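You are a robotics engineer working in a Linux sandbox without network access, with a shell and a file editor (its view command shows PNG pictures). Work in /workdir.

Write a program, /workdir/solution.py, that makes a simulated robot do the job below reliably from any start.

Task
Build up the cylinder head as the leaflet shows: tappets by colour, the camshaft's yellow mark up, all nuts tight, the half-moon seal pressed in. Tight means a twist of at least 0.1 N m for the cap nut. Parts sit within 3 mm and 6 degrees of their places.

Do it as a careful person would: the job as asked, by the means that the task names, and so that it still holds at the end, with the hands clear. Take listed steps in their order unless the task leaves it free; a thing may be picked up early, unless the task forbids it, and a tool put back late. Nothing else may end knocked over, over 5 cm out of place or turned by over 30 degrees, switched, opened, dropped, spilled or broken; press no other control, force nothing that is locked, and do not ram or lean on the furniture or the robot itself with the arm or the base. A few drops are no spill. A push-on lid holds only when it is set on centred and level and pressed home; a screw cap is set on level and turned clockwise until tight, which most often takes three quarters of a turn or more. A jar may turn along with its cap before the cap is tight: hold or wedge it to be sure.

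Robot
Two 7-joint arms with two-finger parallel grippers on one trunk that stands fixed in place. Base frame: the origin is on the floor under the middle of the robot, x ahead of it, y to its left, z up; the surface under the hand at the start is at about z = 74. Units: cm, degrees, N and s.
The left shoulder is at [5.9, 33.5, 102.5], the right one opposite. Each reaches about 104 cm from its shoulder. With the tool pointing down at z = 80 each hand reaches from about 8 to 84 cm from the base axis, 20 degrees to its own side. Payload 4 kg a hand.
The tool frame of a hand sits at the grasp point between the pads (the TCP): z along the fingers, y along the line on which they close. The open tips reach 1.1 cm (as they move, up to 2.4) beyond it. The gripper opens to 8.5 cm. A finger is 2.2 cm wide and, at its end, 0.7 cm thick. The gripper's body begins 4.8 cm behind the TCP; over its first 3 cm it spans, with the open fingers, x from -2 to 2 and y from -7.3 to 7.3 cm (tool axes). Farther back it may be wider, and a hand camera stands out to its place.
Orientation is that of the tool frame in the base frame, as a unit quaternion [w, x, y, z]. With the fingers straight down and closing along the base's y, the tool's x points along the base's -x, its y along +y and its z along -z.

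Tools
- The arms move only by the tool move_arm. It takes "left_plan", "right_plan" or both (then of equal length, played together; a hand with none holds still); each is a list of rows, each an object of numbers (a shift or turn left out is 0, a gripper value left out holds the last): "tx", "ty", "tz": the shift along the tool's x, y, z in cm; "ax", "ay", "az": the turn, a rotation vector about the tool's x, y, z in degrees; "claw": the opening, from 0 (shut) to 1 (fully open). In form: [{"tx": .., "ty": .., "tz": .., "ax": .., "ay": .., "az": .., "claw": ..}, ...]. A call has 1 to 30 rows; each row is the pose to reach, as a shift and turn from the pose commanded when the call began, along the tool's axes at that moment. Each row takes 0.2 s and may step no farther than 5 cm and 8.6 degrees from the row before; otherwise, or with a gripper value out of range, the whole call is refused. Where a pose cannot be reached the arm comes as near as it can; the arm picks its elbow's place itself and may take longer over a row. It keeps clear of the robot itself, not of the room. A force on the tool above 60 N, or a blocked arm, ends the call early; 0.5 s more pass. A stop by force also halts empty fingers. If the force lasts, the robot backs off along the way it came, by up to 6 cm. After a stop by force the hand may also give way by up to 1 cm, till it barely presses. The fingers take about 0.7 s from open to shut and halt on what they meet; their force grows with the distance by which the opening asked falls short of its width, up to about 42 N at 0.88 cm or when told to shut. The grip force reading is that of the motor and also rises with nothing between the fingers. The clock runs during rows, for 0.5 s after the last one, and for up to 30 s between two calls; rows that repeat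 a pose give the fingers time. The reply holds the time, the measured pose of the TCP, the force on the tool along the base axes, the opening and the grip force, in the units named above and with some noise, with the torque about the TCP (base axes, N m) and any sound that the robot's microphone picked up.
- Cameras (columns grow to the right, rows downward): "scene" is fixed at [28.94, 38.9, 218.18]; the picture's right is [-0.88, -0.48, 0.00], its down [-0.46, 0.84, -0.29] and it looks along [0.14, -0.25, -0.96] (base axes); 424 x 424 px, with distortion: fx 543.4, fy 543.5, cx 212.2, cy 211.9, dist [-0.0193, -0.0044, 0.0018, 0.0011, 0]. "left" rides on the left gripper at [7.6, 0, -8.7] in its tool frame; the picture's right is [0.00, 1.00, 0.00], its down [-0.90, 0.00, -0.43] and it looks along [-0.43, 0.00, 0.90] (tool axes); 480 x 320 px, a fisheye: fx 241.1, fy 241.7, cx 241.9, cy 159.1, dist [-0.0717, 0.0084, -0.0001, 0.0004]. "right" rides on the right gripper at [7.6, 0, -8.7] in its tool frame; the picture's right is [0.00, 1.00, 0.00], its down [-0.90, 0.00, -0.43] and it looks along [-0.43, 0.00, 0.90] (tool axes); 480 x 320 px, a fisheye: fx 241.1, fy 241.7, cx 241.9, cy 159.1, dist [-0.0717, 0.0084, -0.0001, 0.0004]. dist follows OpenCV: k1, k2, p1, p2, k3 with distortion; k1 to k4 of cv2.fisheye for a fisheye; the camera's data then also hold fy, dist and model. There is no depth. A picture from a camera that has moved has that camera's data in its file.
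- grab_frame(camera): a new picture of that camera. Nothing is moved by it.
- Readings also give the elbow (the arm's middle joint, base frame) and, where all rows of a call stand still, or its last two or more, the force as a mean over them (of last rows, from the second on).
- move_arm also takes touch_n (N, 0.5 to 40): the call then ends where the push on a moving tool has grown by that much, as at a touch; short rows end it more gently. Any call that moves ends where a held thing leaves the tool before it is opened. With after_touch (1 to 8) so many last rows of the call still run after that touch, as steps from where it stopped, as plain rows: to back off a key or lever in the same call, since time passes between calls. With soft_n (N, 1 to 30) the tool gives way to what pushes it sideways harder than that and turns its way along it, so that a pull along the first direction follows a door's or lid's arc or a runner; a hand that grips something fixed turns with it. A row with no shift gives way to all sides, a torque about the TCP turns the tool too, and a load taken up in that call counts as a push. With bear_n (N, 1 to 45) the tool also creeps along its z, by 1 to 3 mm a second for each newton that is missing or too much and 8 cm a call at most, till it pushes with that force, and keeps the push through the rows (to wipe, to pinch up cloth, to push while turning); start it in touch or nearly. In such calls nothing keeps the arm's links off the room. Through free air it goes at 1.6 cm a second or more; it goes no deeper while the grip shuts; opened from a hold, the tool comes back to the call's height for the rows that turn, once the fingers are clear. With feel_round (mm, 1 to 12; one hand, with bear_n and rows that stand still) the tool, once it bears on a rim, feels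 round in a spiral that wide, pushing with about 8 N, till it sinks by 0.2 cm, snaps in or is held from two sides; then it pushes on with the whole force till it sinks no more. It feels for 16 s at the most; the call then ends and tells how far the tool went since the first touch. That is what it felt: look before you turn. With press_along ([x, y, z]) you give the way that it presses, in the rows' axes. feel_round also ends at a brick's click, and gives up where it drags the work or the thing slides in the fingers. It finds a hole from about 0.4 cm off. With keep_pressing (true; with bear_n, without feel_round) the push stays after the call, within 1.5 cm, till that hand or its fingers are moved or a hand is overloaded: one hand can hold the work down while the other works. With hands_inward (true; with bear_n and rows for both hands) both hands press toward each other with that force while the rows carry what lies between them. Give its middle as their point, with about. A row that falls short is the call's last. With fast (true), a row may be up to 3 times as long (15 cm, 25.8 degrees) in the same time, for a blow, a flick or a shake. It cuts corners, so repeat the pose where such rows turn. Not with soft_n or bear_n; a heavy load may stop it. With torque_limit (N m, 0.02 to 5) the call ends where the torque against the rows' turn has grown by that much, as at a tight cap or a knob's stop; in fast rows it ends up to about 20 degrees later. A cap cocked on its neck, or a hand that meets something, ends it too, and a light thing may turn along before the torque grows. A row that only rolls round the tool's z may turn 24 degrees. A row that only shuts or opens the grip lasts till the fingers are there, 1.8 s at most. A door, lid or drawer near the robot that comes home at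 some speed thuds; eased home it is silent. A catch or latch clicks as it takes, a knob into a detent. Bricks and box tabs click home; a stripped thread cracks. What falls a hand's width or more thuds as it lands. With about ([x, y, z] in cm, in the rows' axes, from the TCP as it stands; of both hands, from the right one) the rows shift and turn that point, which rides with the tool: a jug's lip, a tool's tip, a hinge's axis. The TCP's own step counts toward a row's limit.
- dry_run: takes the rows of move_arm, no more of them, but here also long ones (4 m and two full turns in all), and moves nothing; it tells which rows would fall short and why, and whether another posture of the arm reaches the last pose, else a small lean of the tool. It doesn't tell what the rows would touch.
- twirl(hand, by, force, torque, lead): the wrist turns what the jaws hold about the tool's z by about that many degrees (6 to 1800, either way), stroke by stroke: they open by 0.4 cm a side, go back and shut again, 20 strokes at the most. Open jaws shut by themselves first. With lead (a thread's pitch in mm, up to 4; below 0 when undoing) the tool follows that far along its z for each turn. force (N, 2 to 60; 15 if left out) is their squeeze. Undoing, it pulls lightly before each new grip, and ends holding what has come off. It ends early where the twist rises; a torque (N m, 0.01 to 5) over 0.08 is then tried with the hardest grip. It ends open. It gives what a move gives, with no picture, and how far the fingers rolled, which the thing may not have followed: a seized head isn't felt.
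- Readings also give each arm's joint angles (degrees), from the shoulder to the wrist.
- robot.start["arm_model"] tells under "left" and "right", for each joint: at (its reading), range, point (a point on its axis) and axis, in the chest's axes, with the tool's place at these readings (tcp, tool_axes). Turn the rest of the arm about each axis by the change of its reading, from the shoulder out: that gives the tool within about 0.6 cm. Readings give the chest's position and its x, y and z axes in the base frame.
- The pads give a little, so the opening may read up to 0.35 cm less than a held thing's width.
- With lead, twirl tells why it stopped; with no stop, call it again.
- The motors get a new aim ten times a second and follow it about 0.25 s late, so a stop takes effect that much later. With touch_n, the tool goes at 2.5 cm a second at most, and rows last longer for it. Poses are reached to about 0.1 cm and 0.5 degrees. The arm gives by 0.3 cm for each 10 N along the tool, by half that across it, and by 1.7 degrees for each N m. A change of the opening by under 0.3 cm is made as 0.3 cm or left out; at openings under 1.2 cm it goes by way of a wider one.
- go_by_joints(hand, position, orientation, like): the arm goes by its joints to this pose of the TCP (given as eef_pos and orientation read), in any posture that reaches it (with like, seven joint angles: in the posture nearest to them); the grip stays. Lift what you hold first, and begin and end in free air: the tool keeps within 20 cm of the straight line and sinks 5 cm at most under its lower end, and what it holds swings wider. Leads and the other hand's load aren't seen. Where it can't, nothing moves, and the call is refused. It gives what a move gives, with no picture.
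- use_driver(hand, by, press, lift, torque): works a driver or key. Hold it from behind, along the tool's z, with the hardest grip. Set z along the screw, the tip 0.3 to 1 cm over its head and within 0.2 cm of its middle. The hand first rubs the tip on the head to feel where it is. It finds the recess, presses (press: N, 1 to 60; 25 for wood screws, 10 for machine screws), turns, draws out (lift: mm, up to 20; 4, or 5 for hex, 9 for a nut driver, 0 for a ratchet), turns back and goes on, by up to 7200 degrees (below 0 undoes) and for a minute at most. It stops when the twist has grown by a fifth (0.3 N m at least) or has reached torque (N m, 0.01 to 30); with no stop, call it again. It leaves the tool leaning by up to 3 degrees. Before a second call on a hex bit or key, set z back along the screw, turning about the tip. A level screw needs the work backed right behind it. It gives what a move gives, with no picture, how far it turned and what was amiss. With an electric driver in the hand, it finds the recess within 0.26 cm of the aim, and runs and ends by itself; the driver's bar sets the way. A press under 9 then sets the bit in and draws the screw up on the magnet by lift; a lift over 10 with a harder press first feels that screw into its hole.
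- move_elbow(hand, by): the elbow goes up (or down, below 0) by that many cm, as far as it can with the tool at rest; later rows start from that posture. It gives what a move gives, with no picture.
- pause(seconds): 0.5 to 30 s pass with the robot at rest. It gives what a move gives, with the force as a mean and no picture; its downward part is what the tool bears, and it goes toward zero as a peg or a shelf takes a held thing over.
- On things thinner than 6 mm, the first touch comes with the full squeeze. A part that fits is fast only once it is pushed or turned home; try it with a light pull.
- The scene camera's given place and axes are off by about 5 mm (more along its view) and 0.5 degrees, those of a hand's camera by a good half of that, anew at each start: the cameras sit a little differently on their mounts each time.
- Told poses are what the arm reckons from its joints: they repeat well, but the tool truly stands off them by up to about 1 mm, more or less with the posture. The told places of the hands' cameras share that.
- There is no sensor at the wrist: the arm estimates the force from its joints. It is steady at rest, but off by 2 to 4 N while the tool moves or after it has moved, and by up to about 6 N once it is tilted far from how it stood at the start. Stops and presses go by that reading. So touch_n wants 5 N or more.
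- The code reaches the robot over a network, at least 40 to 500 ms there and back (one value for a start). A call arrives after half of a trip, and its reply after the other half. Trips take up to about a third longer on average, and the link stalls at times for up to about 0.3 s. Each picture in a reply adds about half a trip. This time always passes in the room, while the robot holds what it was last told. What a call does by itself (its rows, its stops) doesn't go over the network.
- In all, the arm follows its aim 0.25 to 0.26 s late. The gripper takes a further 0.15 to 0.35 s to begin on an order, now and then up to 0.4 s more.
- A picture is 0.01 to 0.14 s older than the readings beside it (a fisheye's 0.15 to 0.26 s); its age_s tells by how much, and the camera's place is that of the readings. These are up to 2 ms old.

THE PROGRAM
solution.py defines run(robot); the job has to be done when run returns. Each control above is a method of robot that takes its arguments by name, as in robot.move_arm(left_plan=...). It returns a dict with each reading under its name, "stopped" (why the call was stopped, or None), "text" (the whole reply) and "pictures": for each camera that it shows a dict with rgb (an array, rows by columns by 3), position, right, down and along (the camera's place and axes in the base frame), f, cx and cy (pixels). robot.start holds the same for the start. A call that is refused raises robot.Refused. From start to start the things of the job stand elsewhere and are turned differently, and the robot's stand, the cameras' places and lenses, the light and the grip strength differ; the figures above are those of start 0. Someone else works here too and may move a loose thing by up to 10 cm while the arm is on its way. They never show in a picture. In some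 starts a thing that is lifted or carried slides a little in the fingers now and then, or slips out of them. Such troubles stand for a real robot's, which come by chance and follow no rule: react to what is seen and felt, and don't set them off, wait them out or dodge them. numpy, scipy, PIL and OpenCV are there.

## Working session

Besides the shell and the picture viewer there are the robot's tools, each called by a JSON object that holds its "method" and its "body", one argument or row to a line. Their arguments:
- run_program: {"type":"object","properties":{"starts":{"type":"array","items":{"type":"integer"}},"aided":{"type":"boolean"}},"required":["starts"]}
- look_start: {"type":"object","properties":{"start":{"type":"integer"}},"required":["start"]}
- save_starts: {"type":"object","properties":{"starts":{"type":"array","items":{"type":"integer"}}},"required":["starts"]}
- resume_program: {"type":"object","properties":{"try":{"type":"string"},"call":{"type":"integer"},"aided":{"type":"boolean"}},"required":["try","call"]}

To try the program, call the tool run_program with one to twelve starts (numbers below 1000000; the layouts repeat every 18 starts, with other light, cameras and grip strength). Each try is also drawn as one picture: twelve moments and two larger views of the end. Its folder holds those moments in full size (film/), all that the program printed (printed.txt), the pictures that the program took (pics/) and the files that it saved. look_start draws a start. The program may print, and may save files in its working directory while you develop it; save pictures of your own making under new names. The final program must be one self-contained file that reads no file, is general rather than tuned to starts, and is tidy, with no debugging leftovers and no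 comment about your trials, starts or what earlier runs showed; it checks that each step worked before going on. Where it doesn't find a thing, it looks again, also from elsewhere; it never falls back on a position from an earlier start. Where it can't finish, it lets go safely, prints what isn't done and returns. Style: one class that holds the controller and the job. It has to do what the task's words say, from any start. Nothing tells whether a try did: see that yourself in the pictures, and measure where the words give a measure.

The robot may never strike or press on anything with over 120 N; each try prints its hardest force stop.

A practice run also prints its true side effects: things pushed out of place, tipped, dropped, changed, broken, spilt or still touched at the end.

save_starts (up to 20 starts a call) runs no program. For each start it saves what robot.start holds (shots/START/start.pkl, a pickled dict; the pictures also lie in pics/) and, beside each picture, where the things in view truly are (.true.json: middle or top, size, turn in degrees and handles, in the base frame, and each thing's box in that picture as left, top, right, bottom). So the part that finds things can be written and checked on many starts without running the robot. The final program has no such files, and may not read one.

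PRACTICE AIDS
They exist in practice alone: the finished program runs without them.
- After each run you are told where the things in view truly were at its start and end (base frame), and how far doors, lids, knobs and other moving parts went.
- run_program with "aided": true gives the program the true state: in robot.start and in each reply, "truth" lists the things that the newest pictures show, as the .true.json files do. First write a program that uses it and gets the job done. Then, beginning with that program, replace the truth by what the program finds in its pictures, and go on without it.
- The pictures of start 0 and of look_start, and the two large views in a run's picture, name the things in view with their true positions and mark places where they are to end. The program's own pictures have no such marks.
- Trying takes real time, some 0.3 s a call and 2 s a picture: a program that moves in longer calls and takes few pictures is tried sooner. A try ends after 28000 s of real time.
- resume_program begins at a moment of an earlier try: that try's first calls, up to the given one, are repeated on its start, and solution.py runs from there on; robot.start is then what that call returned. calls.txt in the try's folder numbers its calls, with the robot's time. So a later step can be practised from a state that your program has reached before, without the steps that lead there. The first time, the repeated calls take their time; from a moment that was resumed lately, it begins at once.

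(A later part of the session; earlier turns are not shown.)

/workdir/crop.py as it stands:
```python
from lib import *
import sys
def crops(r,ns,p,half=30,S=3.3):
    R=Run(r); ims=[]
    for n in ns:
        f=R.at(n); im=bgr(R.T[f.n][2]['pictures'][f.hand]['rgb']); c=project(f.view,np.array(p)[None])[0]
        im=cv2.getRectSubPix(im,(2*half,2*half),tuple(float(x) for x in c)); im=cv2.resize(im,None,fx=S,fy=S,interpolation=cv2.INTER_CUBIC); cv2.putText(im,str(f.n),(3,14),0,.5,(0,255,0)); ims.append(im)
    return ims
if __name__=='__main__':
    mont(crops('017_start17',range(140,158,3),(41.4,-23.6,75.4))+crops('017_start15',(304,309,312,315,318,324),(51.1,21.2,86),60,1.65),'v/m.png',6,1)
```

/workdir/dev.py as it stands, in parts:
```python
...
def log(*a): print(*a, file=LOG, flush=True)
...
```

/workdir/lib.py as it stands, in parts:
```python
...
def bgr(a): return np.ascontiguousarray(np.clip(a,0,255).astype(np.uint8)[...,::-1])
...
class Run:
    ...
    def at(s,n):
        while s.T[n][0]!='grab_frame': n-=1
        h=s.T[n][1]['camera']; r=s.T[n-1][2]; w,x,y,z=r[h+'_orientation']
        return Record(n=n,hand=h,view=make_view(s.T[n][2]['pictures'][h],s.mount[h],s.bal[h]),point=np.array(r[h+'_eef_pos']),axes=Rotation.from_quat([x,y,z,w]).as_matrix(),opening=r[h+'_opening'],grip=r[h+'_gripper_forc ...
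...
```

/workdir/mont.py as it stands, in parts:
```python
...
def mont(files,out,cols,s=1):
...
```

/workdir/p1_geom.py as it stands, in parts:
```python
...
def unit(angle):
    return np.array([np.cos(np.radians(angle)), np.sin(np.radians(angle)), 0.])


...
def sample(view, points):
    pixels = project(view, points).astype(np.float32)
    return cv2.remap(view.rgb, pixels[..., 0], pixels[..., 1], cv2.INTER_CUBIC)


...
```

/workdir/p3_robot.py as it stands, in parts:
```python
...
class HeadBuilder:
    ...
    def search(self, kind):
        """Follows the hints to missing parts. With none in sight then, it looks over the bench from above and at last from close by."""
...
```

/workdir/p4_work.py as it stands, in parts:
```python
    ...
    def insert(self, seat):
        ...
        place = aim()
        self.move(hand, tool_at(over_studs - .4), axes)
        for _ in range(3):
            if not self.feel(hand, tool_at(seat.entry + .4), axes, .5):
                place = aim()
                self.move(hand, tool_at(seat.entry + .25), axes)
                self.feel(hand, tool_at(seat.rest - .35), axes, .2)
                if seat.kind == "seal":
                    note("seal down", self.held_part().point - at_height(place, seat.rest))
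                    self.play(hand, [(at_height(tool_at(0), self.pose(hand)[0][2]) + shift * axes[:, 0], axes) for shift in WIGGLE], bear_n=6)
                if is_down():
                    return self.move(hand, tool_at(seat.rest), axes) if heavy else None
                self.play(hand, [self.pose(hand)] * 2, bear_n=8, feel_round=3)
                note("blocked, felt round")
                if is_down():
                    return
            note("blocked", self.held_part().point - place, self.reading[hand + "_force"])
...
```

{"method": "run_program", "body": {
  "starts": [18,19,20,21,22,23,24,25,26,30]
}}

```text
start 18: the program ran to its end; ended at 893 s after 376 calls; force stops 0; side effects: none; picture: runs/018_start18/film.png
truly, at the start (base frame, cm): inlet tappet middle [77.0, 24.2, 75.3], turned -68.0 degrees; exhaust tappet middle [62.0, 33.3, 76.1], turned -105.0 degrees; inlet tappet middle [58.8, 14.3, 75.3], turned 28.0 degrees; exhaust tappet middle [68.2, 31.7, 76.1], turned -105.0 degrees; inlet tappet middle [70.3, 7.4, 75.3], turned -164.0 degrees; exhaust tappet middle [60.6, 28.0, 76.1], turned -105.0 degrees; camshaft middle [40.5, 2.0, 77.4], turned -105.0 degrees; bearing cap middle [58.6, -27.1, 75.0], turned -97.0 degrees; bearing cap middle [33.3, -43.0, 75.0], turned -132.0 degrees; bearing cap middle [68.8, -3.5, 75.0], turned -122.0 degrees; cap nut middle [48.8, -26.3, 74.7], turned 10.0 degrees; cap nut middle [45.1, -22.5, 74.7], turned -130.0 degrees; cap nut middle [38.0, -20.4, 74.7], turned -19.0 degrees; cap nut middle [32.1, -25.4, 74.7], turned -49.0 degrees; cap nut middle [44.8, -36.0, 74.7], turned 22.0 degrees; cap nut middle [36.2, -37.4, 74.7], turned 58.0 degrees
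truly, at the end (base frame, cm): inlet tappet middle [77.0, 24.2, 75.3], turned -68.0 degrees; exhaust tappet middle [62.0, 33.3, 76.1], turned -105.0 degrees; inlet tappet middle [58.8, 14.3, 75.3], turned 28.0 degrees; exhaust tappet middle [68.2, 31.7, 76.1], turned -105.0 degrees; inlet tappet middle [70.3, 7.4, 75.3], turned -164.0 degrees; exhaust tappet middle [60.6, 28.0, 76.1], turned -105.0 degrees; camshaft middle [56.0, -2.1, 84.2], turned -105.0 degrees; bearing cap middle [53.2, -12.7, 85.2], turned 75.0 degrees; bearing cap middle [33.3, -43.0, 75.0], turned -132.0 degrees; bearing cap middle [68.8, -3.5, 75.0], turned -122.0 degrees; cap nut middle [48.8, -26.3, 74.7], turned 10.0 degrees; cap nut middle [45.1, -22.5, 74.7], turned -130.0 degrees; cap nut middle [38.0, -20.4, 74.7], turned -19.0 degrees; cap nut middle [32.1, -25.4, 74.7], turned -49.0 degrees; cap nut middle [50.8, -12.1, 86.9], turned 50.0 degrees; cap nut middle [55.6, -13.4, 86.9], turned 97.0 degrees

start 19: the program ran to its end; ended at 1363 s after 956 calls; force stops 0; side effects: none; picture: runs/018_start19/film.png
truly, at the start (base frame, cm): inlet tappet middle [49.1, 33.1, 76.1], turned -80.0 degrees; exhaust tappet middle [41.8, 37.4, 76.1], turned -80.0 degrees; inlet tappet middle [43.8, 26.5, 76.1], turned -80.0 degrees; exhaust tappet middle [65.8, 28.8, 75.3], turned -137.0 degrees; inlet tappet middle [52.7, 20.1, 75.3], turned 24.0 degrees; exhaust tappet middle [42.8, 32.0, 76.1], turned -80.0 degrees; camshaft middle [35.6, -0.1, 77.4], turned -80.0 degrees; bearing cap middle [76.4, -38.3, 75.0], turned 103.0 degrees; bearing cap middle [44.9, -44.9, 75.0], turned 106.0 degrees; bearing cap middle [54.8, -20.1, 75.0], turned 18.0 degrees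; cap nut middle [58.9, -16.7, 74.7], turned -157.0 degrees; cap nut middle [40.5, -24.4, 74.7], turned -129.0 degrees; cap nut middle [50.0, -25.2, 74.7], turned -67.0 degrees; cap nut middle [47.1, -32.7, 74.7], turned 105.0 degrees; cap nut middle [42.3, -32.8, 74.7], turned -89.0 degrees; cap nut middle [53.8, -34.6, 74.7], turned -147.0 degrees
truly, at the end (base frame, cm): inlet tappet middle [49.1, 33.1, 76.1], turned -80.0 degrees; exhaust tappet middle [41.8, 37.4, 76.1], turned -80.0 degrees; inlet tappet middle [43.8, 26.5, 76.1], turned -80.0 degrees; exhaust tappet middle [65.8, 28.8, 75.3], turned -137.0 degrees; inlet tappet middle [52.7, 20.1, 75.3], turned 24.0 degrees; exhaust tappet middle [42.8, 32.0, 76.1], turned -80.0 degrees; camshaft middle [51.3, 2.8, 84.2], turned -80.0 degrees; bearing cap middle [76.4, -38.3, 75.0], turned 103.0 degrees; bearing cap middle [44.9, -44.9, 75.0], turned 106.0 degrees; bearing cap middle [54.8, -20.1, 75.0], turned 18.0 degrees; cap nut middle [58.9, -16.7, 74.7], turned -157.0 degrees; cap nut middle [40.5, -24.4, 74.7], turned -129.0 degrees; cap nut middle [50.0, -25.2, 74.7], turned -67.0 degrees; cap nut middle [47.1, -32.7, 74.7], turned 105.0 degrees; cap nut middle [42.3, -32.8, 74.7], turned -89.0 degrees; cap nut middle [53.8, -34.6, 74.7], turned -147.0 degrees
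^^^^^^^^^^^^^^
  File "solution.py", line 1019, in play
    self.reading = self.robot.move_arm(**{hand + "_plan": rows}, **options)
                   ~~~~~~~~~~~~~~~~~~~^^^^^^^^^^^^^^^^^^^^^^^^^^^^^^^^^^^^^
  File "solution.py", line 1801, in call
    if time.time() - s.t0 > BUDGET: raise TimeoutError('budget')
                                    ^^^^^^^^^^^^^^^^^^^^^^^^^^^^
TimeoutError: budget

start 20: the program ran to its end; ended at 868 s after 251 calls; force stops 0; side effects: none; picture: runs/018_start20/film.png
truly, at the start (base frame, cm): inlet tappet middle [86.7, 22.5, 75.3], turned -53.0 degrees; exhaust tappet middle [63.7, 45.4, 75.3], turned -32.0 degrees; inlet tappet middle [63.1, 23.3, 76.1], turned -98.0 degrees; exhaust tappet middle [85.8, 41.2, 75.3], turned 84.0 degrees; inlet tappet middle [69.4, 22.4, 76.1], turned -98.0 degrees; exhaust tappet middle [63.9, 28.5, 76.1], turned -95.0 degrees; camshaft middle [47.1, 0.4, 77.4], turned -98.0 degrees; bearing cap middle [67.0, -26.0, 75.0], turned -90.0 degrees; bearing cap middle [69.1, -37.8, 75.0], turned 7.0 degrees; bearing cap middle [38.9, -38.3, 75.0], turned -7.0 degrees; cap nut middle [58.6, -21.7, 74.7], turned -95.0 degrees; cap nut middle [43.1, -22.6, 74.7], turned 117.0 degrees; cap nut middle [60.8, -29.8, 74.7], turned -131.0 degrees; cap nut middle [48.1, -20.8, 74.7], turned 105.0 degrees; cap nut middle [48.9, -37.0, 74.7], turned -141.0 degrees; cap nut middle [50.3, -45.4, 74.7], turned -90.0 degrees
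truly, at the end (base frame, cm): inlet tappet middle [86.7, 22.5, 75.3], turned -53.0 degrees; exhaust tappet middle [63.7, 45.4, 75.3], turned -32.0 degrees; inlet tappet middle [63.1, 23.3, 76.1], turned -98.0 degrees; exhaust tappet middle [85.8, 41.2, 75.3], turned 84.0 degrees; inlet tappet middle [69.4, 22.4, 76.1], turned -98.0 degrees; exhaust tappet middle [63.9, 28.5, 76.1], turned -95.0 degrees; camshaft middle [62.9, -1.7, 84.2], turned -98.0 degrees; bearing cap middle [67.0, -26.0, 75.0], turned -90.0 degrees; bearing cap middle [69.1, -37.8, 75.0], turned 7.0 degrees; bearing cap middle [61.5, -12.6, 85.2], turned 82.0 degrees; cap nut middle [58.6, -21.7, 74.7], turned -95.0 degrees; cap nut middle [43.1, -22.6, 74.7], turned 117.0 degrees; cap nut middle [63.9, -12.9, 86.9], turned -145.0 degrees; cap nut middle [48.1, -20.8, 74.7], turned 105.0 degrees; cap nut middle [59.0, -12.3, 86.9], turned -136.0 degrees; cap nut middle [50.3, -45.4, 74.7], turned -90.0 degrees

start 21: the program ran to its end; ended at 507 s after 276 calls; force stops 0; side effects: none; picture: runs/018_start21/film.png
truly, at the start (base frame, cm): inlet tappet middle [82.8, 33.3, 75.3], turned 111.0 degrees; exhaust tappet middle [64.1, 52.7, 75.3], turned -114.0 degrees; inlet tappet middle [55.2, 28.1, 76.1], turned -92.0 degrees; exhaust tappet middle [76.9, 45.3, 75.3], turned 94.0 degrees; inlet tappet middle [61.6, 27.9, 76.1], turned -92.0 degrees; exhaust tappet middle [55.4, 33.6, 76.1], turned -92.0 degrees; camshaft middle [41.3, 3.9, 77.4], turned -92.0 degrees; bearing cap middle [59.3, -30.9, 75.0], turned -36.0 degrees; bearing cap middle [71.8, -25.0, 75.0], turned 149.0 degrees; cap nut middle [49.0, -20.3, 74.7], turned -143.0 degrees; cap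 nut middle [40.9, -14.9, 74.7], turned -91.0 degrees; cap nut middle [58.1, -18.5, 74.7], turned -53.0 degrees; cap nut middle [41.1, -21.0, 74.7], turned -27.0 degrees; cap nut middle [36.4, -31.4, 74.7], turned 103.0 degrees; cap nut middle [42.8, -40.4, 74.7], turned -19.0 degrees; half-moon seal middle [58.5, -45.3, 74.9], turned 173.0 degrees
truly, at the end (base frame, cm): inlet tappet middle [82.8, 33.3, 75.3], turned 111.0 degrees; exhaust tappet middle [64.1, 52.7, 75.3], turned -114.0 degrees; inlet tappet middle [55.2, 28.1, 76.1], turned -92.0 degrees; exhaust tappet middle [76.9, 45.3, 75.3], turned 94.0 degrees; inlet tappet middle [61.6, 27.9, 76.1], turned -92.0 degrees; exhaust tappet middle [55.4, 33.6, 76.1], turned -92.0 degrees; camshaft middle [38.8, 5.3, 77.2], turned -120.0 degrees; bearing cap middle [59.3, -30.9, 75.0], turned -36.0 degrees; bearing cap middle [68.3, 5.9, 75.0], turned 75.0 degrees; bearing cap middle [71.8, -25.0, 75.0], turned 149.0 degrees; cap nut middle [49.0, -20.3, 74.7], turned -143.0 degrees; cap nut middle [40.9, -14.9, 74.7], turned -91.0 degrees; cap nut middle [58.1, -18.5, 74.7], turned -53.0 degrees; cap nut middle [41.1, -21.0, 74.7], turned -27.0 degrees; cap nut middle [36.4, -31.4, 74.7], turned 103.0 degrees; cap nut middle [42.8, -40.4, 74.7], turned -19.0 degrees
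Not done: camshaft (the camshaft can't be gripped where it lies).

start 22: the program ran to its end; ended at 447 s after 279 calls; force stops 0; side effects: none; picture: runs/018_start22/film.png
truly, at the start (base frame, cm): inlet tappet middle [64.6, 34.9, 75.3], turned 156.0 degrees; exhaust tappet middle [48.9, 42.0, 75.3], turned -152.0 degrees; inlet tappet middle [47.6, 24.2, 76.1], turned -88.0 degrees; exhaust tappet middle [50.3, 47.5, 75.3], turned -76.0 degrees; inlet tappet middle [67.3, 12.6, 75.3], turned -125.0 degrees; exhaust tappet middle [47.1, 29.7, 76.1], turned -84.0 degrees; camshaft middle [37.4, -1.7, 77.4], turned -84.0 degrees; bearing cap middle [69.4, -10.9, 75.0], turned 14.0 degrees; bearing cap middle [65.8, 1.9, 75.0], turned 142.0 degrees; bearing cap middle [63.0, -19.8, 75.0], turned -38.0 degrees; cap nut middle [46.3, -21.6, 74.7], turned -33.0 degrees; cap nut middle [38.2, -20.4, 74.7], turned 77.0 degrees; cap nut middle [49.9, -34.6, 74.7], turned -50.0 degrees; cap nut middle [37.6, -35.0, 74.7], turned -45.0 degrees; cap nut middle [66.5, -34.8, 74.7], turned -19.0 degrees; cap nut middle [54.0, -52.1, 74.7], turned -16.0 degrees
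truly, at the end (base frame, cm): inlet tappet middle [64.6, 34.9, 75.3], turned 156.0 degrees; exhaust tappet middle [48.9, 42.0, 75.3], turned -152.0 degrees; inlet tappet middle [47.6, 24.2, 76.1], turned -88.0 degrees; exhaust tappet middle [50.3, 47.5, 75.3], turned -76.0 degrees; inlet tappet middle [67.3, 12.6, 75.3], turned -125.0 degrees; exhaust tappet middle [47.1, 29.7, 76.1], turned -84.0 degrees; camshaft middle [53.3, -0.1, 84.2], turned -84.0 degrees; bearing cap middle [69.4, -10.9, 75.0], turned 14.0 degrees; bearing cap middle [65.8, 1.9, 75.0], turned 142.0 degrees; bearing cap middle [63.0, -19.8, 75.0], turned -38.0 degrees; cap nut middle [46.3, -21.6, 74.7], turned -33.0 degrees; cap nut middle [38.2, -20.4, 74.7], turned 77.0 degrees; cap nut middle [49.9, -34.6, 74.7], turned -50.0 degrees; cap nut middle [37.6, -35.0, 74.7], turned -45.0 degrees; cap nut middle [66.5, -34.8, 74.7], turned -19.0 degrees; cap nut middle [54.0, -52.1, 74.7], turned -16.0 degrees

start 23: the program ran to its end; ended at 591 s after 392 calls; force stops 0; side effects: none; picture: runs/018_start23/film.png
truly, at the start (base frame, cm): inlet tappet middle [80.3, 10.5, 75.3], turned -139.0 degrees; exhaust tappet middle [61.3, 33.9, 76.1], turned -104.0 degrees; inlet tappet middle [58.6, 23.2, 76.1], turned -104.0 degrees; exhaust tappet middle [83.5, 23.9, 75.3], turned -98.0 degrees; inlet tappet middle [69.3, 5.1, 75.3], turned -104.0 degrees; exhaust tappet middle [60.0, 28.5, 76.1], turned -104.0 degrees; camshaft middle [40.2, 2.3, 77.4], turned -104.0 degrees; bearing cap middle [27.6, -41.6, 75.0], turned -153.0 degrees; bearing cap middle [36.5, -51.8, 75.0], turned -61.0 degrees; bearing cap middle [54.3, -38.0, 75.0], turned -62.0 degrees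; cap nut middle [52.0, -25.1, 74.7], turned -43.0 degrees; cap nut middle [51.7, -21.0, 74.7], turned -21.0 degrees; cap nut middle [37.6, -28.0, 74.7], turned 67.0 degrees; cap nut middle [33.1, -20.9, 74.7], turned 173.0 degrees; cap nut middle [61.4, -30.7, 74.7], turned 79.0 degrees; cap nut middle [47.5, -26.6, 74.7], turned -109.0 degrees
truly, at the end (base frame, cm): inlet tappet middle [80.3, 10.5, 75.3], turned -139.0 degrees; exhaust tappet middle [61.3, 33.9, 76.1], turned -104.0 degrees; inlet tappet middle [58.6, 23.2, 76.1], turned -104.0 degrees; exhaust tappet middle [83.5, 23.9, 75.3], turned -98.0 degrees; inlet tappet middle [69.3, 5.1, 75.3], turned -104.0 degrees; exhaust tappet middle [60.0, 28.5, 76.1], turned -104.0 degrees; camshaft middle [41.5, 1.4, 77.7], turned -123.0 degrees; bearing cap middle [27.6, -41.6, 75.0], turned -153.0 degrees; bearing cap middle [36.5, -51.8, 75.0], turned -61.0 degrees; bearing cap middle [54.3, -38.0, 75.0], turned -62.0 degrees; cap nut middle [52.0, -25.1, 74.7], turned -43.0 degrees; cap nut middle [51.7, -21.0, 74.7], turned -21.0 degrees; cap nut middle [37.6, -28.0, 74.7], turned 67.0 degrees; cap nut middle [33.1, -20.9, 74.7], turned 173.0 degrees; cap nut middle [61.4, -30.7, 74.7], turned 79.0 degrees; cap nut middle [47.5, -26.6, 74.7], turned -109.0 degrees
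Not done: camshaft (the camshaft can't be gripped where it lies).

start 24: the program ran to its end; ended at 673 s after 220 calls; force stops 0; side effects: none; picture: runs/018_start24/film.png
truly, at the start (base frame, cm): inlet tappet middle [52.8, 24.3, 76.1], turned -85.0 degrees; exhaust tappet middle [35.6, 24.1, 75.3], turned -86.0 degrees; inlet tappet middle [47.0, 18.2, 76.1], turned -85.0 degrees; exhaust tappet middle [52.3, 29.8, 76.1], turned -85.0 degrees; inlet tappet middle [40.8, 13.2, 75.3], turned -110.0 degrees; exhaust tappet middle [46.5, 23.7, 76.1], turned -85.0 degrees; camshaft middle [36.5, -7.6, 77.4], turned -85.0 degrees; bearing cap middle [69.1, -38.9, 75.0], turned 89.0 degrees; bearing cap middle [66.0, -31.6, 75.0], turned -174.0 degrees; bearing cap middle [63.9, -21.7, 75.0], turned -4.0 degrees; cap nut middle [56.1, -26.6, 74.7], turned -90.0 degrees; cap nut middle [52.1, -29.7, 74.7], turned 131.0 degrees; cap nut middle [56.3, -31.2, 74.7], turned -63.0 degrees; cap nut middle [43.9, -33.3, 74.7], turned -50.0 degrees; cap nut middle [47.3, -41.0, 74.7], turned 78.0 degrees; cap nut middle [49.8, -34.5, 74.7], turned 171.0 degrees
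truly, at the end (base frame, cm): inlet tappet middle [52.8, 24.3, 76.1], turned -85.0 degrees; exhaust tappet middle [35.6, 24.1, 75.3], turned -86.0 degrees; inlet tappet middle [47.0, 18.2, 76.1], turned -85.0 degrees; exhaust tappet middle [52.3, 29.8, 76.1], turned -85.0 degrees; inlet tappet middle [40.8, 13.2, 75.3], turned -110.0 degrees; exhaust tappet middle [46.5, 23.7, 76.1], turned -85.0 degrees; camshaft middle [52.4, -6.2, 84.2], turned -85.0 degrees; bearing cap middle [69.1, -38.9, 75.0], turned 89.0 degrees; bearing cap middle [53.4, -17.2, 85.2], turned -85.0 degrees; bearing cap middle [63.9, -21.7, 75.0], turned -4.0 degrees; cap nut middle [56.1, -26.6, 74.7], turned -90.0 degrees; cap nut middle [52.1, -29.7, 74.7], turned 131.0 degrees; cap nut middle [56.3, -31.2, 74.7], turned -63.0 degrees; cap nut middle [43.9, -33.3, 74.7], turned -50.0 degrees; cap nut middle [55.9, -16.9, 86.9], turned 102.0 degrees; cap nut middle [50.9, -17.4, 86.9], turned 155.0 degrees

start 25: the program ran to its end; ended at 1312 s after 574 calls; force stops 0; side effects: none; picture: runs/018_start25/film.png
truly, at the start (base frame, cm): inlet tappet middle [49.3, 41.8, 76.1], turned -87.0 degrees; exhaust tappet middle [32.1, 50.5, 75.3], turned -92.0 degrees; inlet tappet middle [43.2, 35.9, 76.1], turned -87.0 degrees; exhaust tappet middle [55.3, 54.2, 75.3], turned 118.0 degrees; inlet tappet middle [49.6, 36.3, 76.1], turned -87.0 degrees; exhaust tappet middle [42.9, 41.7, 76.1], turned -89.0 degrees; camshaft middle [31.6, 10.5, 77.4], turned -87.0 degrees; bearing cap middle [71.5, -25.6, 75.0], turned -104.0 degrees; bearing cap middle [66.2, -7.7, 75.0], turned -155.0 degrees; bearing cap middle [31.9, -18.7, 75.0], turned 156.0 degrees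; cap nut middle [35.4, -11.9, 74.7], turned -25.0 degrees; cap nut middle [46.9, -9.6, 74.7], turned -64.0 degrees; cap nut middle [48.2, -16.5, 74.7], turned 115.0 degrees; cap nut middle [51.5, -22.6, 74.7], turned -100.0 degrees; cap nut middle [43.6, -21.9, 74.7], turned -97.0 degrees; cap nut middle [36.5, -26.9, 74.7], turned 132.0 degrees
truly, at the end (base frame, cm): inlet tappet middle [49.3, 41.8, 76.1], turned -87.0 degrees; exhaust tappet middle [32.1, 50.5, 75.3], turned -92.0 degrees; inlet tappet middle [43.2, 35.9, 76.1], turned -87.0 degrees; exhaust tappet middle [55.3, 54.2, 75.3], turned 118.0 degrees; inlet tappet middle [49.6, 36.3, 76.1], turned -87.0 degrees; exhaust tappet middle [42.9, 41.7, 76.1], turned -89.0 degrees; camshaft middle [33.7, 10.9, 78.5], turned -87.0 degrees; bearing cap middle [71.5, -25.6, 75.0], turned -104.0 degrees; bearing cap middle [48.1, 0.4, 85.2], turned -87.0 degrees; bearing cap middle [31.9, -18.7, 75.0], turned 156.0 degrees; cap nut middle [35.4, -11.9, 74.7], turned -25.0 degrees; cap nut middle [46.9, -9.6, 74.7], turned -64.0 degrees; cap nut middle [48.2, -16.5, 74.7], turned 115.0 degrees; cap nut middle [45.6, 0.2, 86.9], turned -58.0 degrees; cap nut middle [50.6, 0.5, 86.9], turned -66.0 degrees; cap nut middle [36.5, -26.9, 74.7], turned 132.0 degrees
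Not done: camshaft (no grip was found for the camshaft).

start 26: the program ran to its end; ended at 1149 s after 689 calls; force stops 0; side effects: none; picture: runs/018_start26/film.png
truly, at the start (base frame, cm): inlet tappet middle [52.4, 46.4, 76.1], turned -77.0 degrees; exhaust tappet middle [29.2, 43.8, 75.3], turned 27.0 degrees; inlet tappet middle [53.9, 32.0, 75.3], turned 70.0 degrees; exhaust tappet middle [51.2, 51.7, 76.1], turned -77.0 degrees; inlet tappet middle [62.8, 43.6, 75.3], turned 38.0 degrees; exhaust tappet middle [46.4, 45.1, 76.1], turned -56.0 degrees; camshaft middle [40.2, 12.6, 77.4], turned -77.0 degrees; bearing cap middle [59.5, -36.0, 75.0], turned -1.0 degrees; bearing cap middle [65.1, -10.1, 75.0], turned -35.0 degrees; bearing cap middle [42.1, -14.7, 75.0], turned 125.0 degrees; cap nut middle [67.9, -3.4, 74.7], turned 3.0 degrees; cap nut middle [49.8, -12.5, 74.7], turned -69.0 degrees; cap nut middle [48.1, -8.5, 74.7], turned -107.0 degrees; cap nut middle [57.2, -13.0, 74.7], turned -30.0 degrees; cap nut middle [79.1, -20.5, 74.7], turned -33.0 degrees; cap nut middle [56.3, -5.7, 74.7], turned -115.0 degrees
truly, at the end (base frame, cm): inlet tappet middle [52.4, 46.4, 76.1], turned -77.0 degrees; exhaust tappet middle [29.2, 43.8, 75.3], turned 27.0 degrees; inlet tappet middle [53.9, 32.0, 75.3], turned 70.0 degrees; exhaust tappet middle [51.2, 51.7, 76.1], turned -77.0 degrees; inlet tappet middle [62.8, 43.6, 75.3], turned 38.0 degrees; exhaust tappet middle [46.4, 45.1, 76.1], turned -56.0 degrees; camshaft middle [40.3, 12.4, 77.4], turned -78.0 degrees; bearing cap middle [59.5, -36.0, 75.0], turned -1.0 degrees; bearing cap middle [65.1, -10.1, 75.0], turned -35.0 degrees; bearing cap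 middle [42.1, -14.7, 75.0], turned 125.0 degrees; cap nut middle [49.8, -12.5, 74.7], turned -69.0 degrees; cap nut middle [48.1, -8.5, 74.7], turned -107.0 degrees; cap nut middle [57.2, -13.0, 74.7], turned -30.0 degrees; cap nut middle [79.1, -20.5, 74.7], turned -33.0 degrees; cap nut middle [56.3, -5.7, 74.7], turned -115.0 degrees; half-moon seal middle [59.7, -1.3, 83.2], turned -77.0 degrees
Not done: camshaft (no grip was found for the camshaft).

start 30: the program ran to its end; ended at 692 s after 467 calls; force stops 0; side effects: ch cam on the floor; picture: runs/018_start30/film.png
truly, at the start (base frame, cm): inlet tappet middle [67.2, 32.7, 75.3], turned -40.0 degrees; exhaust tappet middle [47.7, 40.2, 76.1], turned -95.0 degrees; inlet tappet middle [53.3, 20.7, 75.3], turned 17.0 degrees; exhaust tappet middle [54.0, 39.7, 76.1], turned -95.0 degrees; inlet tappet middle [64.3, 13.9, 75.3], turned 45.0 degrees; exhaust tappet middle [47.2, 34.7, 76.1], turned -95.0 degrees; camshaft middle [25.8, 7.7, 75.9], turned -92.0 degrees; bearing cap middle [58.4, -3.6, 75.0], turned 173.0 degrees; bearing cap middle [27.4, -33.9, 75.0], turned 62.0 degrees; bearing cap middle [30.8, -14.9, 75.0], turned 61.0 degrees; cap nut middle [46.8, -19.0, 74.7], turned -143.0 degrees; cap nut middle [51.9, -18.9, 74.7], turned -146.0 degrees; cap nut middle [43.7, -26.8, 74.7], turned -20.0 degrees; cap nut middle [41.0, -21.3, 74.7], turned 180.0 degrees; cap nut middle [41.1, -17.7, 74.7], turned 178.0 degrees; cap nut middle [24.7, -22.2, 74.7], turned 147.0 degrees
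truly, at the end (base frame, cm): inlet tappet middle [67.2, 32.7, 75.3], turned -40.0 degrees; exhaust tappet middle [47.7, 40.2, 76.1], turned -95.0 degrees; inlet tappet middle [53.3, 20.7, 75.3], turned 17.0 degrees; exhaust tappet middle [54.0, 39.7, 76.1], turned -95.0 degrees; inlet tappet middle [64.3, 13.9, 75.3], turned 45.0 degrees; exhaust tappet middle [47.2, 34.7, 76.1], turned -95.0 degrees; bearing cap middle [58.4, -3.6, 75.0], turned 173.0 degrees; bearing cap middle [27.4, -33.9, 75.0], turned 62.0 degrees; bearing cap middle [30.8, -14.9, 75.0], turned 61.0 degrees; cap nut middle [46.8, -19.0, 74.7], turned -143.0 degrees; cap nut middle [51.9, -18.9, 74.7], turned -146.0 degrees; cap nut middle [43.7, -26.8, 74.7], turned -20.0 degrees; cap nut middle [41.0, -21.3, 74.7], turned 180.0 degrees; cap nut middle [41.1, -17.7, 74.7], turned 178.0 degrees; cap nut middle [24.7, -22.2, 74.7], turned 147.0 degrees; half-moon seal middle [46.5, -13.5, 83.2], turned 87.0 degrees
Not done: camshaft (no grip was found for the camshaft).
```

```bash
cd /workdir; for d in runs/018*; do echo -n "${d#runs/018_} "; sed -n '1,/fit \[half-moon seal\] ->/p' $d/log.txt | grep -e 'NOTE du' -e '#[0-9]* seal ' -e ' in \[' -e MISHAP -e blocked | sed 's/   *#[0-9]* //; s/seal down/dn/; s/^seal \([0-9]*\) \[[^,]*,[^,]*,\([^]]*\)\] \([-0-9.]*\) \[.*\]/P\1:\2>\3/; s/^in \(\[[^]]*\]\).*/in \1/; s/ None//; s/NOTE //' | tr '\n' ' '; echo; done; grep -h 'twirl' runs/018_start{18,20,24,25}/log.txt | grep -v call | sed 's/  */ /g' | cut -c1-130 | head -24
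```

```text
start18 du 0 dn [0.04,-0.01,-0.02] in [0.04,0.01,-0.02] P8:0.11>0.1 P25:0.11>0.07 P35:0.13>-0.01 snap MISHAP a move of the right arm was stopped: stopped in row 2 (right hand): the held thing left the tool; the commanded pose is now the measured one dn [-0.0,-0.0,0.46] in [-0.11,-0.01,0.31] blocked, felt round in [-0.31,-0.02,-0.04] P8:0.12>0.1 P25:0.13>0.1 
start19 du -0.15 dn [0.04,-0.05,0.47] in [-0.03,0.02,0.4] blocked, felt round in [-0.05,0.02,0.42] blocked [-0.05,0.02,1.12] [0.4,-0.8,0.7] dn [-0.01,0.05,0.41] in [-0.02,0.02,0.4] blocked, felt round in [-0.01,-0.05,0.42] blocked [-0.01,-0.05,1.12] [-0.4,0.0,0.5] dn [-0.02,0.04,0.41] in [-0.01,0.03,0.41] blocked, felt round in [-0.03,-0.01,0.38] blocked [-0.03,-0.01,1.08] [0.4,-0.6,0.9] MISHAP the half-moon seal did not go into its place dn [0.21,0.11,0.04] in [0.21,0.11,0.03] P8:0.15>0.12 P25:0.13>0.03 snap MISHAP a move of the right arm was stopped: stopped in row 2 (right hand): the held thing left the tool; the commanded pose is now the measured one MISHAP the seal is not under the fingers dn [0.05,0.02,0.47] in [0.01,0.02,0.42] blocked, felt round in [-0.29,0.15,0.06] P8:0.14>0.11 P25:0.13>0.02 snap 
start20 du -0.15 dn [-0.01,0.02,0.38] in [-0.01,0.05,0.38] blocked, felt round in [-0.03,0.04,0.39] blocked [-0.03,0.04,1.09] [1.8,0.8,1.1] dn [-0.0,0.06,0.39] in [-0.0,0.05,0.38] blocked, felt round in [-0.03,-0.0,0.39] blocked [-0.03,-0.0,1.09] [1.4,1.0,1.0] dn [0.04,0.03,0.44] in [-0.0,0.07,0.4] blocked, felt round in [-0.23,0.42,-0.09] P8:0.67>0.67 P10:0.66>0.65 P15:0.66>0.04 snap P25:0.04>0.03 
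start21 du 0.25 dn [0.05,0.01,0.38] in [0.05,0.02,0.38] blocked, felt round in [0.01,0.05,0.31] blocked [0.01,0.05,1.01] [-0.1,1.1,1.4] dn [0.06,0.03,0.3] in [0.06,0.04,0.3] blocked, felt round in [-0.03,-0.25,-0.01] P8:0.16>0.12 P25:0.16>0.02 snap 
start22 du 0.15 dn [-0.05,-0.01,0.4] in [-0.04,0.01,0.39] blocked, felt round in [-0.05,0.01,0.41] blocked [-0.05,0.01,1.11] [2.3,-0.2,1.2] dn [-0.02,0.01,0.38] in [-0.02,0.02,0.38] blocked, felt round in [-0.05,0.04,0.41] blocked [-0.05,0.04,1.11] [2.4,0.8,2.3] dn [-0.03,-0.06,0.38] in [-0.01,0.06,0.37] blocked, felt round in [-0.03,0.06,0.38] blocked [-0.03,0.06,1.08] [2.8,1.5,-1.1] MISHAP the half-moon seal did not go into its place dn [0.23,-0.0,0.04] in [0.25,0.03,-0.01] P8:0.76>0.62 P10:0.13>0.09 P25:0.11>-0.01 snap 
start23 du -0.15 dn [0.02,0.07,0.41] in [0.02,0.08,0.41] blocked, felt round in [0.03,0.12,0.38] blocked [0.03,0.12,1.08] [-1.7,-0.6,-0.9] dn [0.01,-0.07,0.38] in [0.05,0.08,0.39] blocked, felt round in [0.27,0.23,0.03] P8:0.18>0.15 P25:0.15>0.01 snap 
start24 du 0 dn [-0.04,0.03,0.01] in [0.07,0.0,0.02] P8:0.13>0.11 P25:0.14>0.0 snap 
start25 du -0.25 dn [0.02,-0.08,0.42] in [0.02,0.01,0.4] blocked, felt round in [0.05,0.04,0.41] blocked [0.05,0.04,1.11] [1.2,1.4,0.2] dn [-0.01,0.04,0.39] in [-0.01,0.07,0.38] blocked, felt round in [-0.28,0.39,0.02] P8:0.62>0.62 P10:0.62>0.08 P25:0.1>-0.03 snap 
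start26 du -0.25 MISHAP no grip was found for the half-moon seal MISHAP the seal is not under the fingers MISHAP the seal has slid in the fingers dn [0.03,-0.01,0.43] in [0.03,0.03,0.43] blocked, felt round in [0.12,-0.57,0.33] blocked [0.12,-0.57,1.03] [0.4,0.2,-1.9] dn [0.05,0.01,0.34] in [0.04,0.04,0.34] blocked, felt round in [0.03,0.03,0.34] blocked [0.03,0.03,1.04] [0.9,0.2,-1.4] dn [0.04,-0.02,0.34] in [0.01,0.07,0.34] blocked, felt round in [0.0,0.05,0.33] blocked [0.0,0.05,1.03] [0.3,1.3,0.7] MISHAP the half-moon seal did not go into its place dn [-0.02,0.09,0.44] in [-0.01,0.07,0.43] blocked, felt round in [-0.04,-0.03,0.39] blocked [-0.04,-0.03,1.09] [-0.6,-0.3,-1.1] dn [-0.01,-0.01,0.36] in [-0.02,0.03,0.36] blocked, felt round in [-0.03,-0.13,0.38] blocked [-0.03,-0.13,1.08] [-1.2,1.7,0.8] dn [0.03,-0.01,0.4] in [-0.01,0.07,0.38] blocked, felt round in [-0.04,-0.07,0.39] blocked [-0.04,-0.07,1.09] [0.2,0.9,-0.5] MISHAP the half-moon seal did not go into its place dn [-0.01,-0.08,0.43] in [-0.03,0.04,0.42] blocked, felt round in [-0.31,0.26,-0.03] P8:0.77>0.72 P10:0.12>0.1 P25:0.14>0.04 snap 
start30 du 0 MISHAP the seal was not gripped squarely dn [-0.01,0.03,-0.02] in [0.0,0.02,-0.03] P8:0.13>0.11 P25:0.15>0.02 snap 
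 #346 twirl None 0.5 900.0 2.13
 #347 twirl None 0.27 750.0 2.13
 #348 twirl the twist at the wrist rose to the torque asked for 0.07 492.0 1.99
 #349 twirl the twist at the wrist rose to the torque asked for 0.06 1.0 2.04
 #372 twirl None 0.51 900.0 2.13
 #373 twirl None 0.25 900.0 2.13
 #374 twirl the twist at the wrist rose to the torque asked for 0.11 342.0 1.99
 #375 twirl the twist at the wrist rose to the torque asked for 0.11 2.0 2.13
 #219 twirl None 0.53 900.0 2.0
 #220 twirl None 0.28 900.0 2.0
 #221 twirl the twist at the wrist rose to the torque asked for 0.17 332.0 2.0
 #222 twirl the twist at the wrist rose to the torque asked for 0.19 2.0 2.12
 #247 twirl None 0.47 890.0 2.0
 #248 twirl None 0.18 730.0 2.0
 #249 twirl the twist at the wrist rose to the torque asked for 0.0 541.0 2.0
 #250 twirl the twist at the wrist rose to the torque asked for 0.0 2.0 2.12
 #189 twirl None 0.52 900.0 2.01
 #190 twirl None 0.32 740.0 2.01
 #191 twirl the twist at the wrist rose to the torque asked for 0.15 502.0 2.01
 #192 twirl the twist at the wrist rose to the torque asked for 0.15 2.0 2.01
 #216 twirl None 0.39 900.0 2.01
 #217 twirl None 0.13 900.0 2.01
 #218 twirl the twist at the wrist rose to the torque asked for 0.08 352.0 2.01
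 #219 twirl the twist at the wrist rose to the torque asked for 0.08 2.0 2.12
```

```bash
cd /workdir; cat > cs.sh <<'E'
#!/bin/bash
# cs.sh run lines : camshaft story
sed -n '/fit \[half-moon seal\] ->/,$p' /workdir/runs/$1/log.txt | sed -e 's/^parts.*\({camshaft[^}]*}\).*/L \1/' -e 's/^parts.*/L none/' | grep -e '^L ' -e MISHAP -e NOTE -e ' mark ' -e examine_shaft -e 'pick .*camshaft' -e ' in \[' -e blocked -e thud| sed -e 's/   *#/#/' -e 's/camshaft //g' -e 's/ yaw=/ y/g; s/ roll=/ r/g; s/ pitch=/ p/g; s/ score=0/ s/g; s/ room=.*-> None//; s/RAISED.*/X/; s/ t[0-9]*\]/]/; s/\([0-9][0-9]\.[0-9]\)[0-9]/\1/g; s/MISHAP/M/' | cut -c1-140 | head -${2:-12}
E
chmod +x cs.sh; for s in 25 26 30 19 21 23; do echo == $s; ./cs.sh 018_start$s 11; done
```

```text
== 25
[122-128] examine_shaft [left,{[31.4,12.5,77.4] y92.9 r1.0 s.49}] -> None
#139 NOTE opening 2.96 2.2
#145 NOTE opening 2.96 2.2
[131-150] pick [{left {[31.4,12.7,77.4] y92.9 r1.0 s.49} grip(180,w2.2,c0.00)
   !! call 152 move_arm stopped in row 6 (left hand): the held thing left the tool; the commanded pose is now the measured one | heard thud
#153 M the has slipped out of the fingers
L {[33.0,12.9,77.4] y93.0 s.42}
[192-197] examine_shaft [left,{[32.9,13.5,77.4] y92.5 r-12.0 s.42}] -> None
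#198 M no grip was found for the camshaft
L none
L {[34.3,1.49,75.9] y273.0 p1.5 s.4}
== 26
[350-356] examine_shaft [left,{[39.7,14.7,77.4] y102.3 r-0.5 s.38}] -> None
[358-365] pick [{left {[39.6,14.7,77.4] y102.3 r-0.5 s.38} grip(180,w2.2,c0.00)
   !! call 367 move_arm  | heard thud
#368 NOTE drop [45.8,16.0,94.9]
#368 M dropped
L {[44.2,4.43,75.9] y283.5 p1.5 s.25}
[407-412] examine_shaft [left,{[43.8,4.6,75.9] y282.8 r-12.0 p1.5 s.25}] -> None
#413 M no grip was found for the camshaft
L {[44.3,4.45,75.9] y283.5 p1.5 s.24}
[454-459] examine_shaft [left,{[43.9,4.59,75.9] y283.0 r-12.0 p1.5 s.24}] -> None
#460 M no grip was found for the camshaft
== 30
[166-172] examine_shaft [left,{[25.9,9.73,75.9] y88.0 r-4.0 p1.5 s.47}] -> None
[175-182] pick [{left {[25.9,9.73,75.9] y88.0 r-4.0 p1.5 s.47} grip(180,w2.2,c0.00)
   !! call 184 move_arm  | heard thud, thud
#185 NOTE drop [28.2,9.02,94.9]
#185 M dropped
L {[40.5,-4.14,75.9] y265.5 p1.5 s.24}
#224 M no grip was found for the camshaft
L {[40.6,-4.06,75.9] y265.5 p1.5 s.24}
#263 M no grip was found for the camshaft
L {[40.5,-4.13,75.9] y265.5 p1.5 s.25}
#303 M no grip was found for the camshaft
== 19
[376-382] examine_shaft [left,{[35.2,1.93,77.4] y100.6 r3.5 s.41}] -> None
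[385-392] pick [{left {[35.2,1.94,77.4] y100.6 r3.5 s.41} grip(180,w2.2,c0.00)
   !! call 394 move_arm  | heard thud
#395 NOTE drop [45.0,3.77,94.9]
#395 M dropped
L {[32.2,1.64,75.9] y73.5 p1.5 s.35}
[434-439] examine_shaft [left,{[32.7,3.36,76.0] y72.4 r12.0 p1.5 s.35}] -> None
#447 NOTE met [0.46,-0.23,2.19]
[442-446] pick [{left {[33.1,3.24,76.0] y72.4 r12.0 p1.5 s.35} grip(180,w2.2,c0.00) room=3.68 score=1.1 direct=True}] X
#447 M the was not gripped squarely
L {[32.2,1.77,75.9] y73.5 p1.5 s.34}
== 21
[119-125] examine_shaft [left,{[41.5,6.11,77.4] y88.0 r3.5 s.36}] -> None
[127-134] pick [{left {[41.4,6.11,77.4] y88.0 r3.5 s.36} grip(180,w2.2,c0.00)
   !! call 136 move_arm  | heard thud
#137 NOTE drop [51.4,5.62,94.9]
#137 M dropped
L none
L {[41.1,-1.53,75.9] y268.5 p1.5 s.2}
[195-201] examine_shaft [right,{[41.1,-1.53,75.9] y268.5 p1.5 s.2}] X
#202 M the is no longer where it was seen
L none
L none
== 23
[120-126] examine_shaft [left,{[40.7,4.46,77.4] y76.5 r4.0 s.39}] -> None
[129-136] pick [{left {[40.6,4.47,77.4] y76.5 r4.0 s.39} grip(180,w2.2,c0.00)
   !! call 138 move_arm  | heard thud
#139 NOTE drop [50.3,2.01,95.0]
#139 M dropped
L none
L {[37.2,-7.87,75.9] y256.5 p1.5 s.21}
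[196-202] examine_shaft [right,{[37.2,-7.87,75.9] y256.5 p1.5 s.21}] X
#203 M the is no longer where it was seen
L none
L {[48.8,-7.8,77.4] y282.0 s.2}
```

```bash
cd /workdir; python3 -c "
from crop import *
ims=[]
for s,n,p in ((25,153,(33.7,10.9,78)),(26,368,(40.3,12.4,77.4)),(19,395,(33,2,77)),(21,137,(38.8,5.3,77.2)),(23,139,(41.5,1.4,77.7))):
    T=tape('018_start%d'%s); G=[k for k in range(n,n+45) if T[k][0]=='grab_frame' and T[k][1]['camera']=='left'][0]
    ims+=[i[60:300] for i in crops('018_start%d'%s,(G,),p,115,1.6)]
ims+=[i[60:300] for i in crops('018_start25',(134,),(31.4,12.5,77.4),115,1.6)]
mont(ims,'v/m.png',3,1)"
```

```text
(no output)
```

View /workdir/v/m.png

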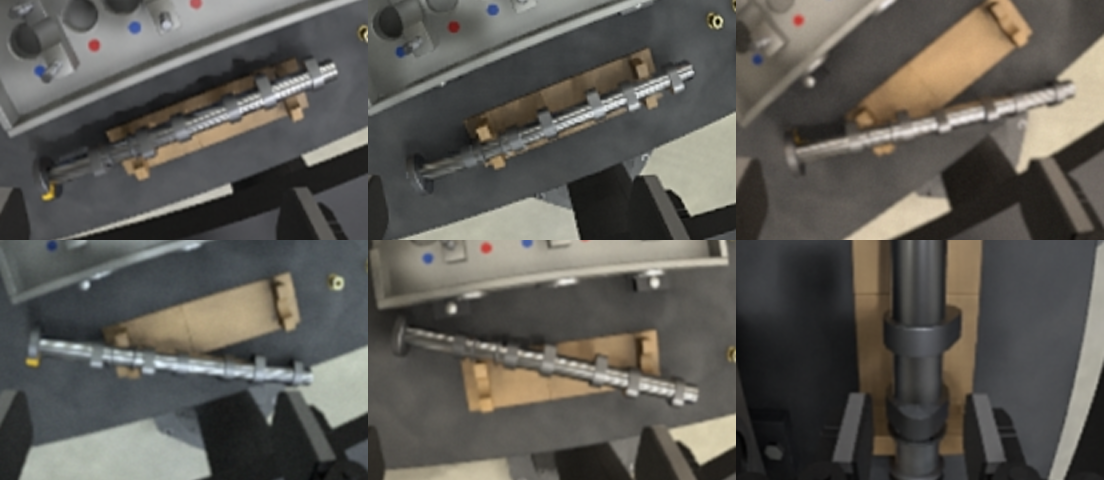

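```bash
cd /workdir; ./cs.sh 018_start22 30 | grep -e mark -e NOTE -e '^L' -e exam | tr '\n' ';' | cut -c1-900; echo; ./cs.sh 018_start19 99 | grep -e 'mark' -e ' M ' -e ' in ' | tail -22 | cut -c1-60 | tr '\n' ';'; cat > a.py <<'E'
from lib import *
ims=[]
for r,ns in (('018_start25',(125,128)),('018_start26',(353,356))):
    R=Run(r); m=re.search(r'pick \[\{\w+ \{camshaft (\[.*?\]) yaw=(\S+)',R.log); p=np.array(ast.literal_eval(m[1])); d=unit(float(m[2]))
    for n in ns:
        v=R.at(n).view; t=v.place-p; t-=t@d*d; t/=np.linalg.norm(t); nn=np.cross(d,t)
        a,b=np.meshgrid(np.arange(-20,16,1/32),np.arange(-2.7,2.7,1/26))
        im=bgr(1.4*sample(v,p+a[...,None]*d+b[...,None]*nn+1.2*t))
        for u in range(-20,16): im[:5+5*(u%5==0),int((u+20)*32)]=(0,255,0)
        ims.append(im)
cv2.imwrite('v/m.png',np.vstack(ims))
E
python3 a.py
```

```text
[164-170] examine_shaft [left,{[37.0,0.47,77.4] y96.0 r2.5 s.43}] -> None;#183 NOTE drop [40.6,0.81,94.9];L {[37.3,0.2,77.4] y96.0 s.37};[222-227] examine_shaft [left,{[37.1,0.17,77.4] y96.0 r-12.0 s.37}] -> None;#254 mark {roll=-12.0 shift=-0.02 s.31} 0.39;#279 mark {roll=-0.5 shift=0.1 s.32} 0.43;

#395 M dropped;#447 M the was not gripped squarely;#500 M the was not gripped squarely;#575 M the was not gripped squarely;#651 M the was not gripped squarely;#717 in [0.01,0.02,-0.23] [-3.7,-1.1,-4.2];#723 mark None 0.43;#726 mark {roll=57.0 shift=-0.2 s.07} 0.4;#757 in [0.0,-0.06,0.05] [-0.5,0.8,-5.5];#763 mark {roll=94.5 shift=-0.07 s.24} 0.45;#794 in [-0.02,0.02,0.07] [-1.4,-0.2,-6.9];#800 mark {roll=116.0 shift=0.18 s.33} 0.4;#825 in [-0.0,-0.02,0.3] [-0.4,-1.2,-5.7];#831 mark {roll=47.5 shift=-0.1 s.38} 0.45;#862 in [-0.05,0.02,0.33] [-1.8,1.5,-6.3];#868 mark {roll=-22.5 shift=-0.15 s.34} 0.41;#899 in [-0.02,0.03,0.04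] [-0.9,0.0,-6.4];#905 mark {roll=-23.0 shift=-0.15 s.32} 0.44;#924 in [-0.01,-0.03,0.01] [-2.8,0.3,-4.7];#930 mark {roll=-23.0 shift=0.03 s.35} 0.44;#949 in [-0.02,-0.0,0.01] [-3.1,1.8,0.0];#955 mark {roll=-26.0 shift=0.0 s.35} 0.41;
```

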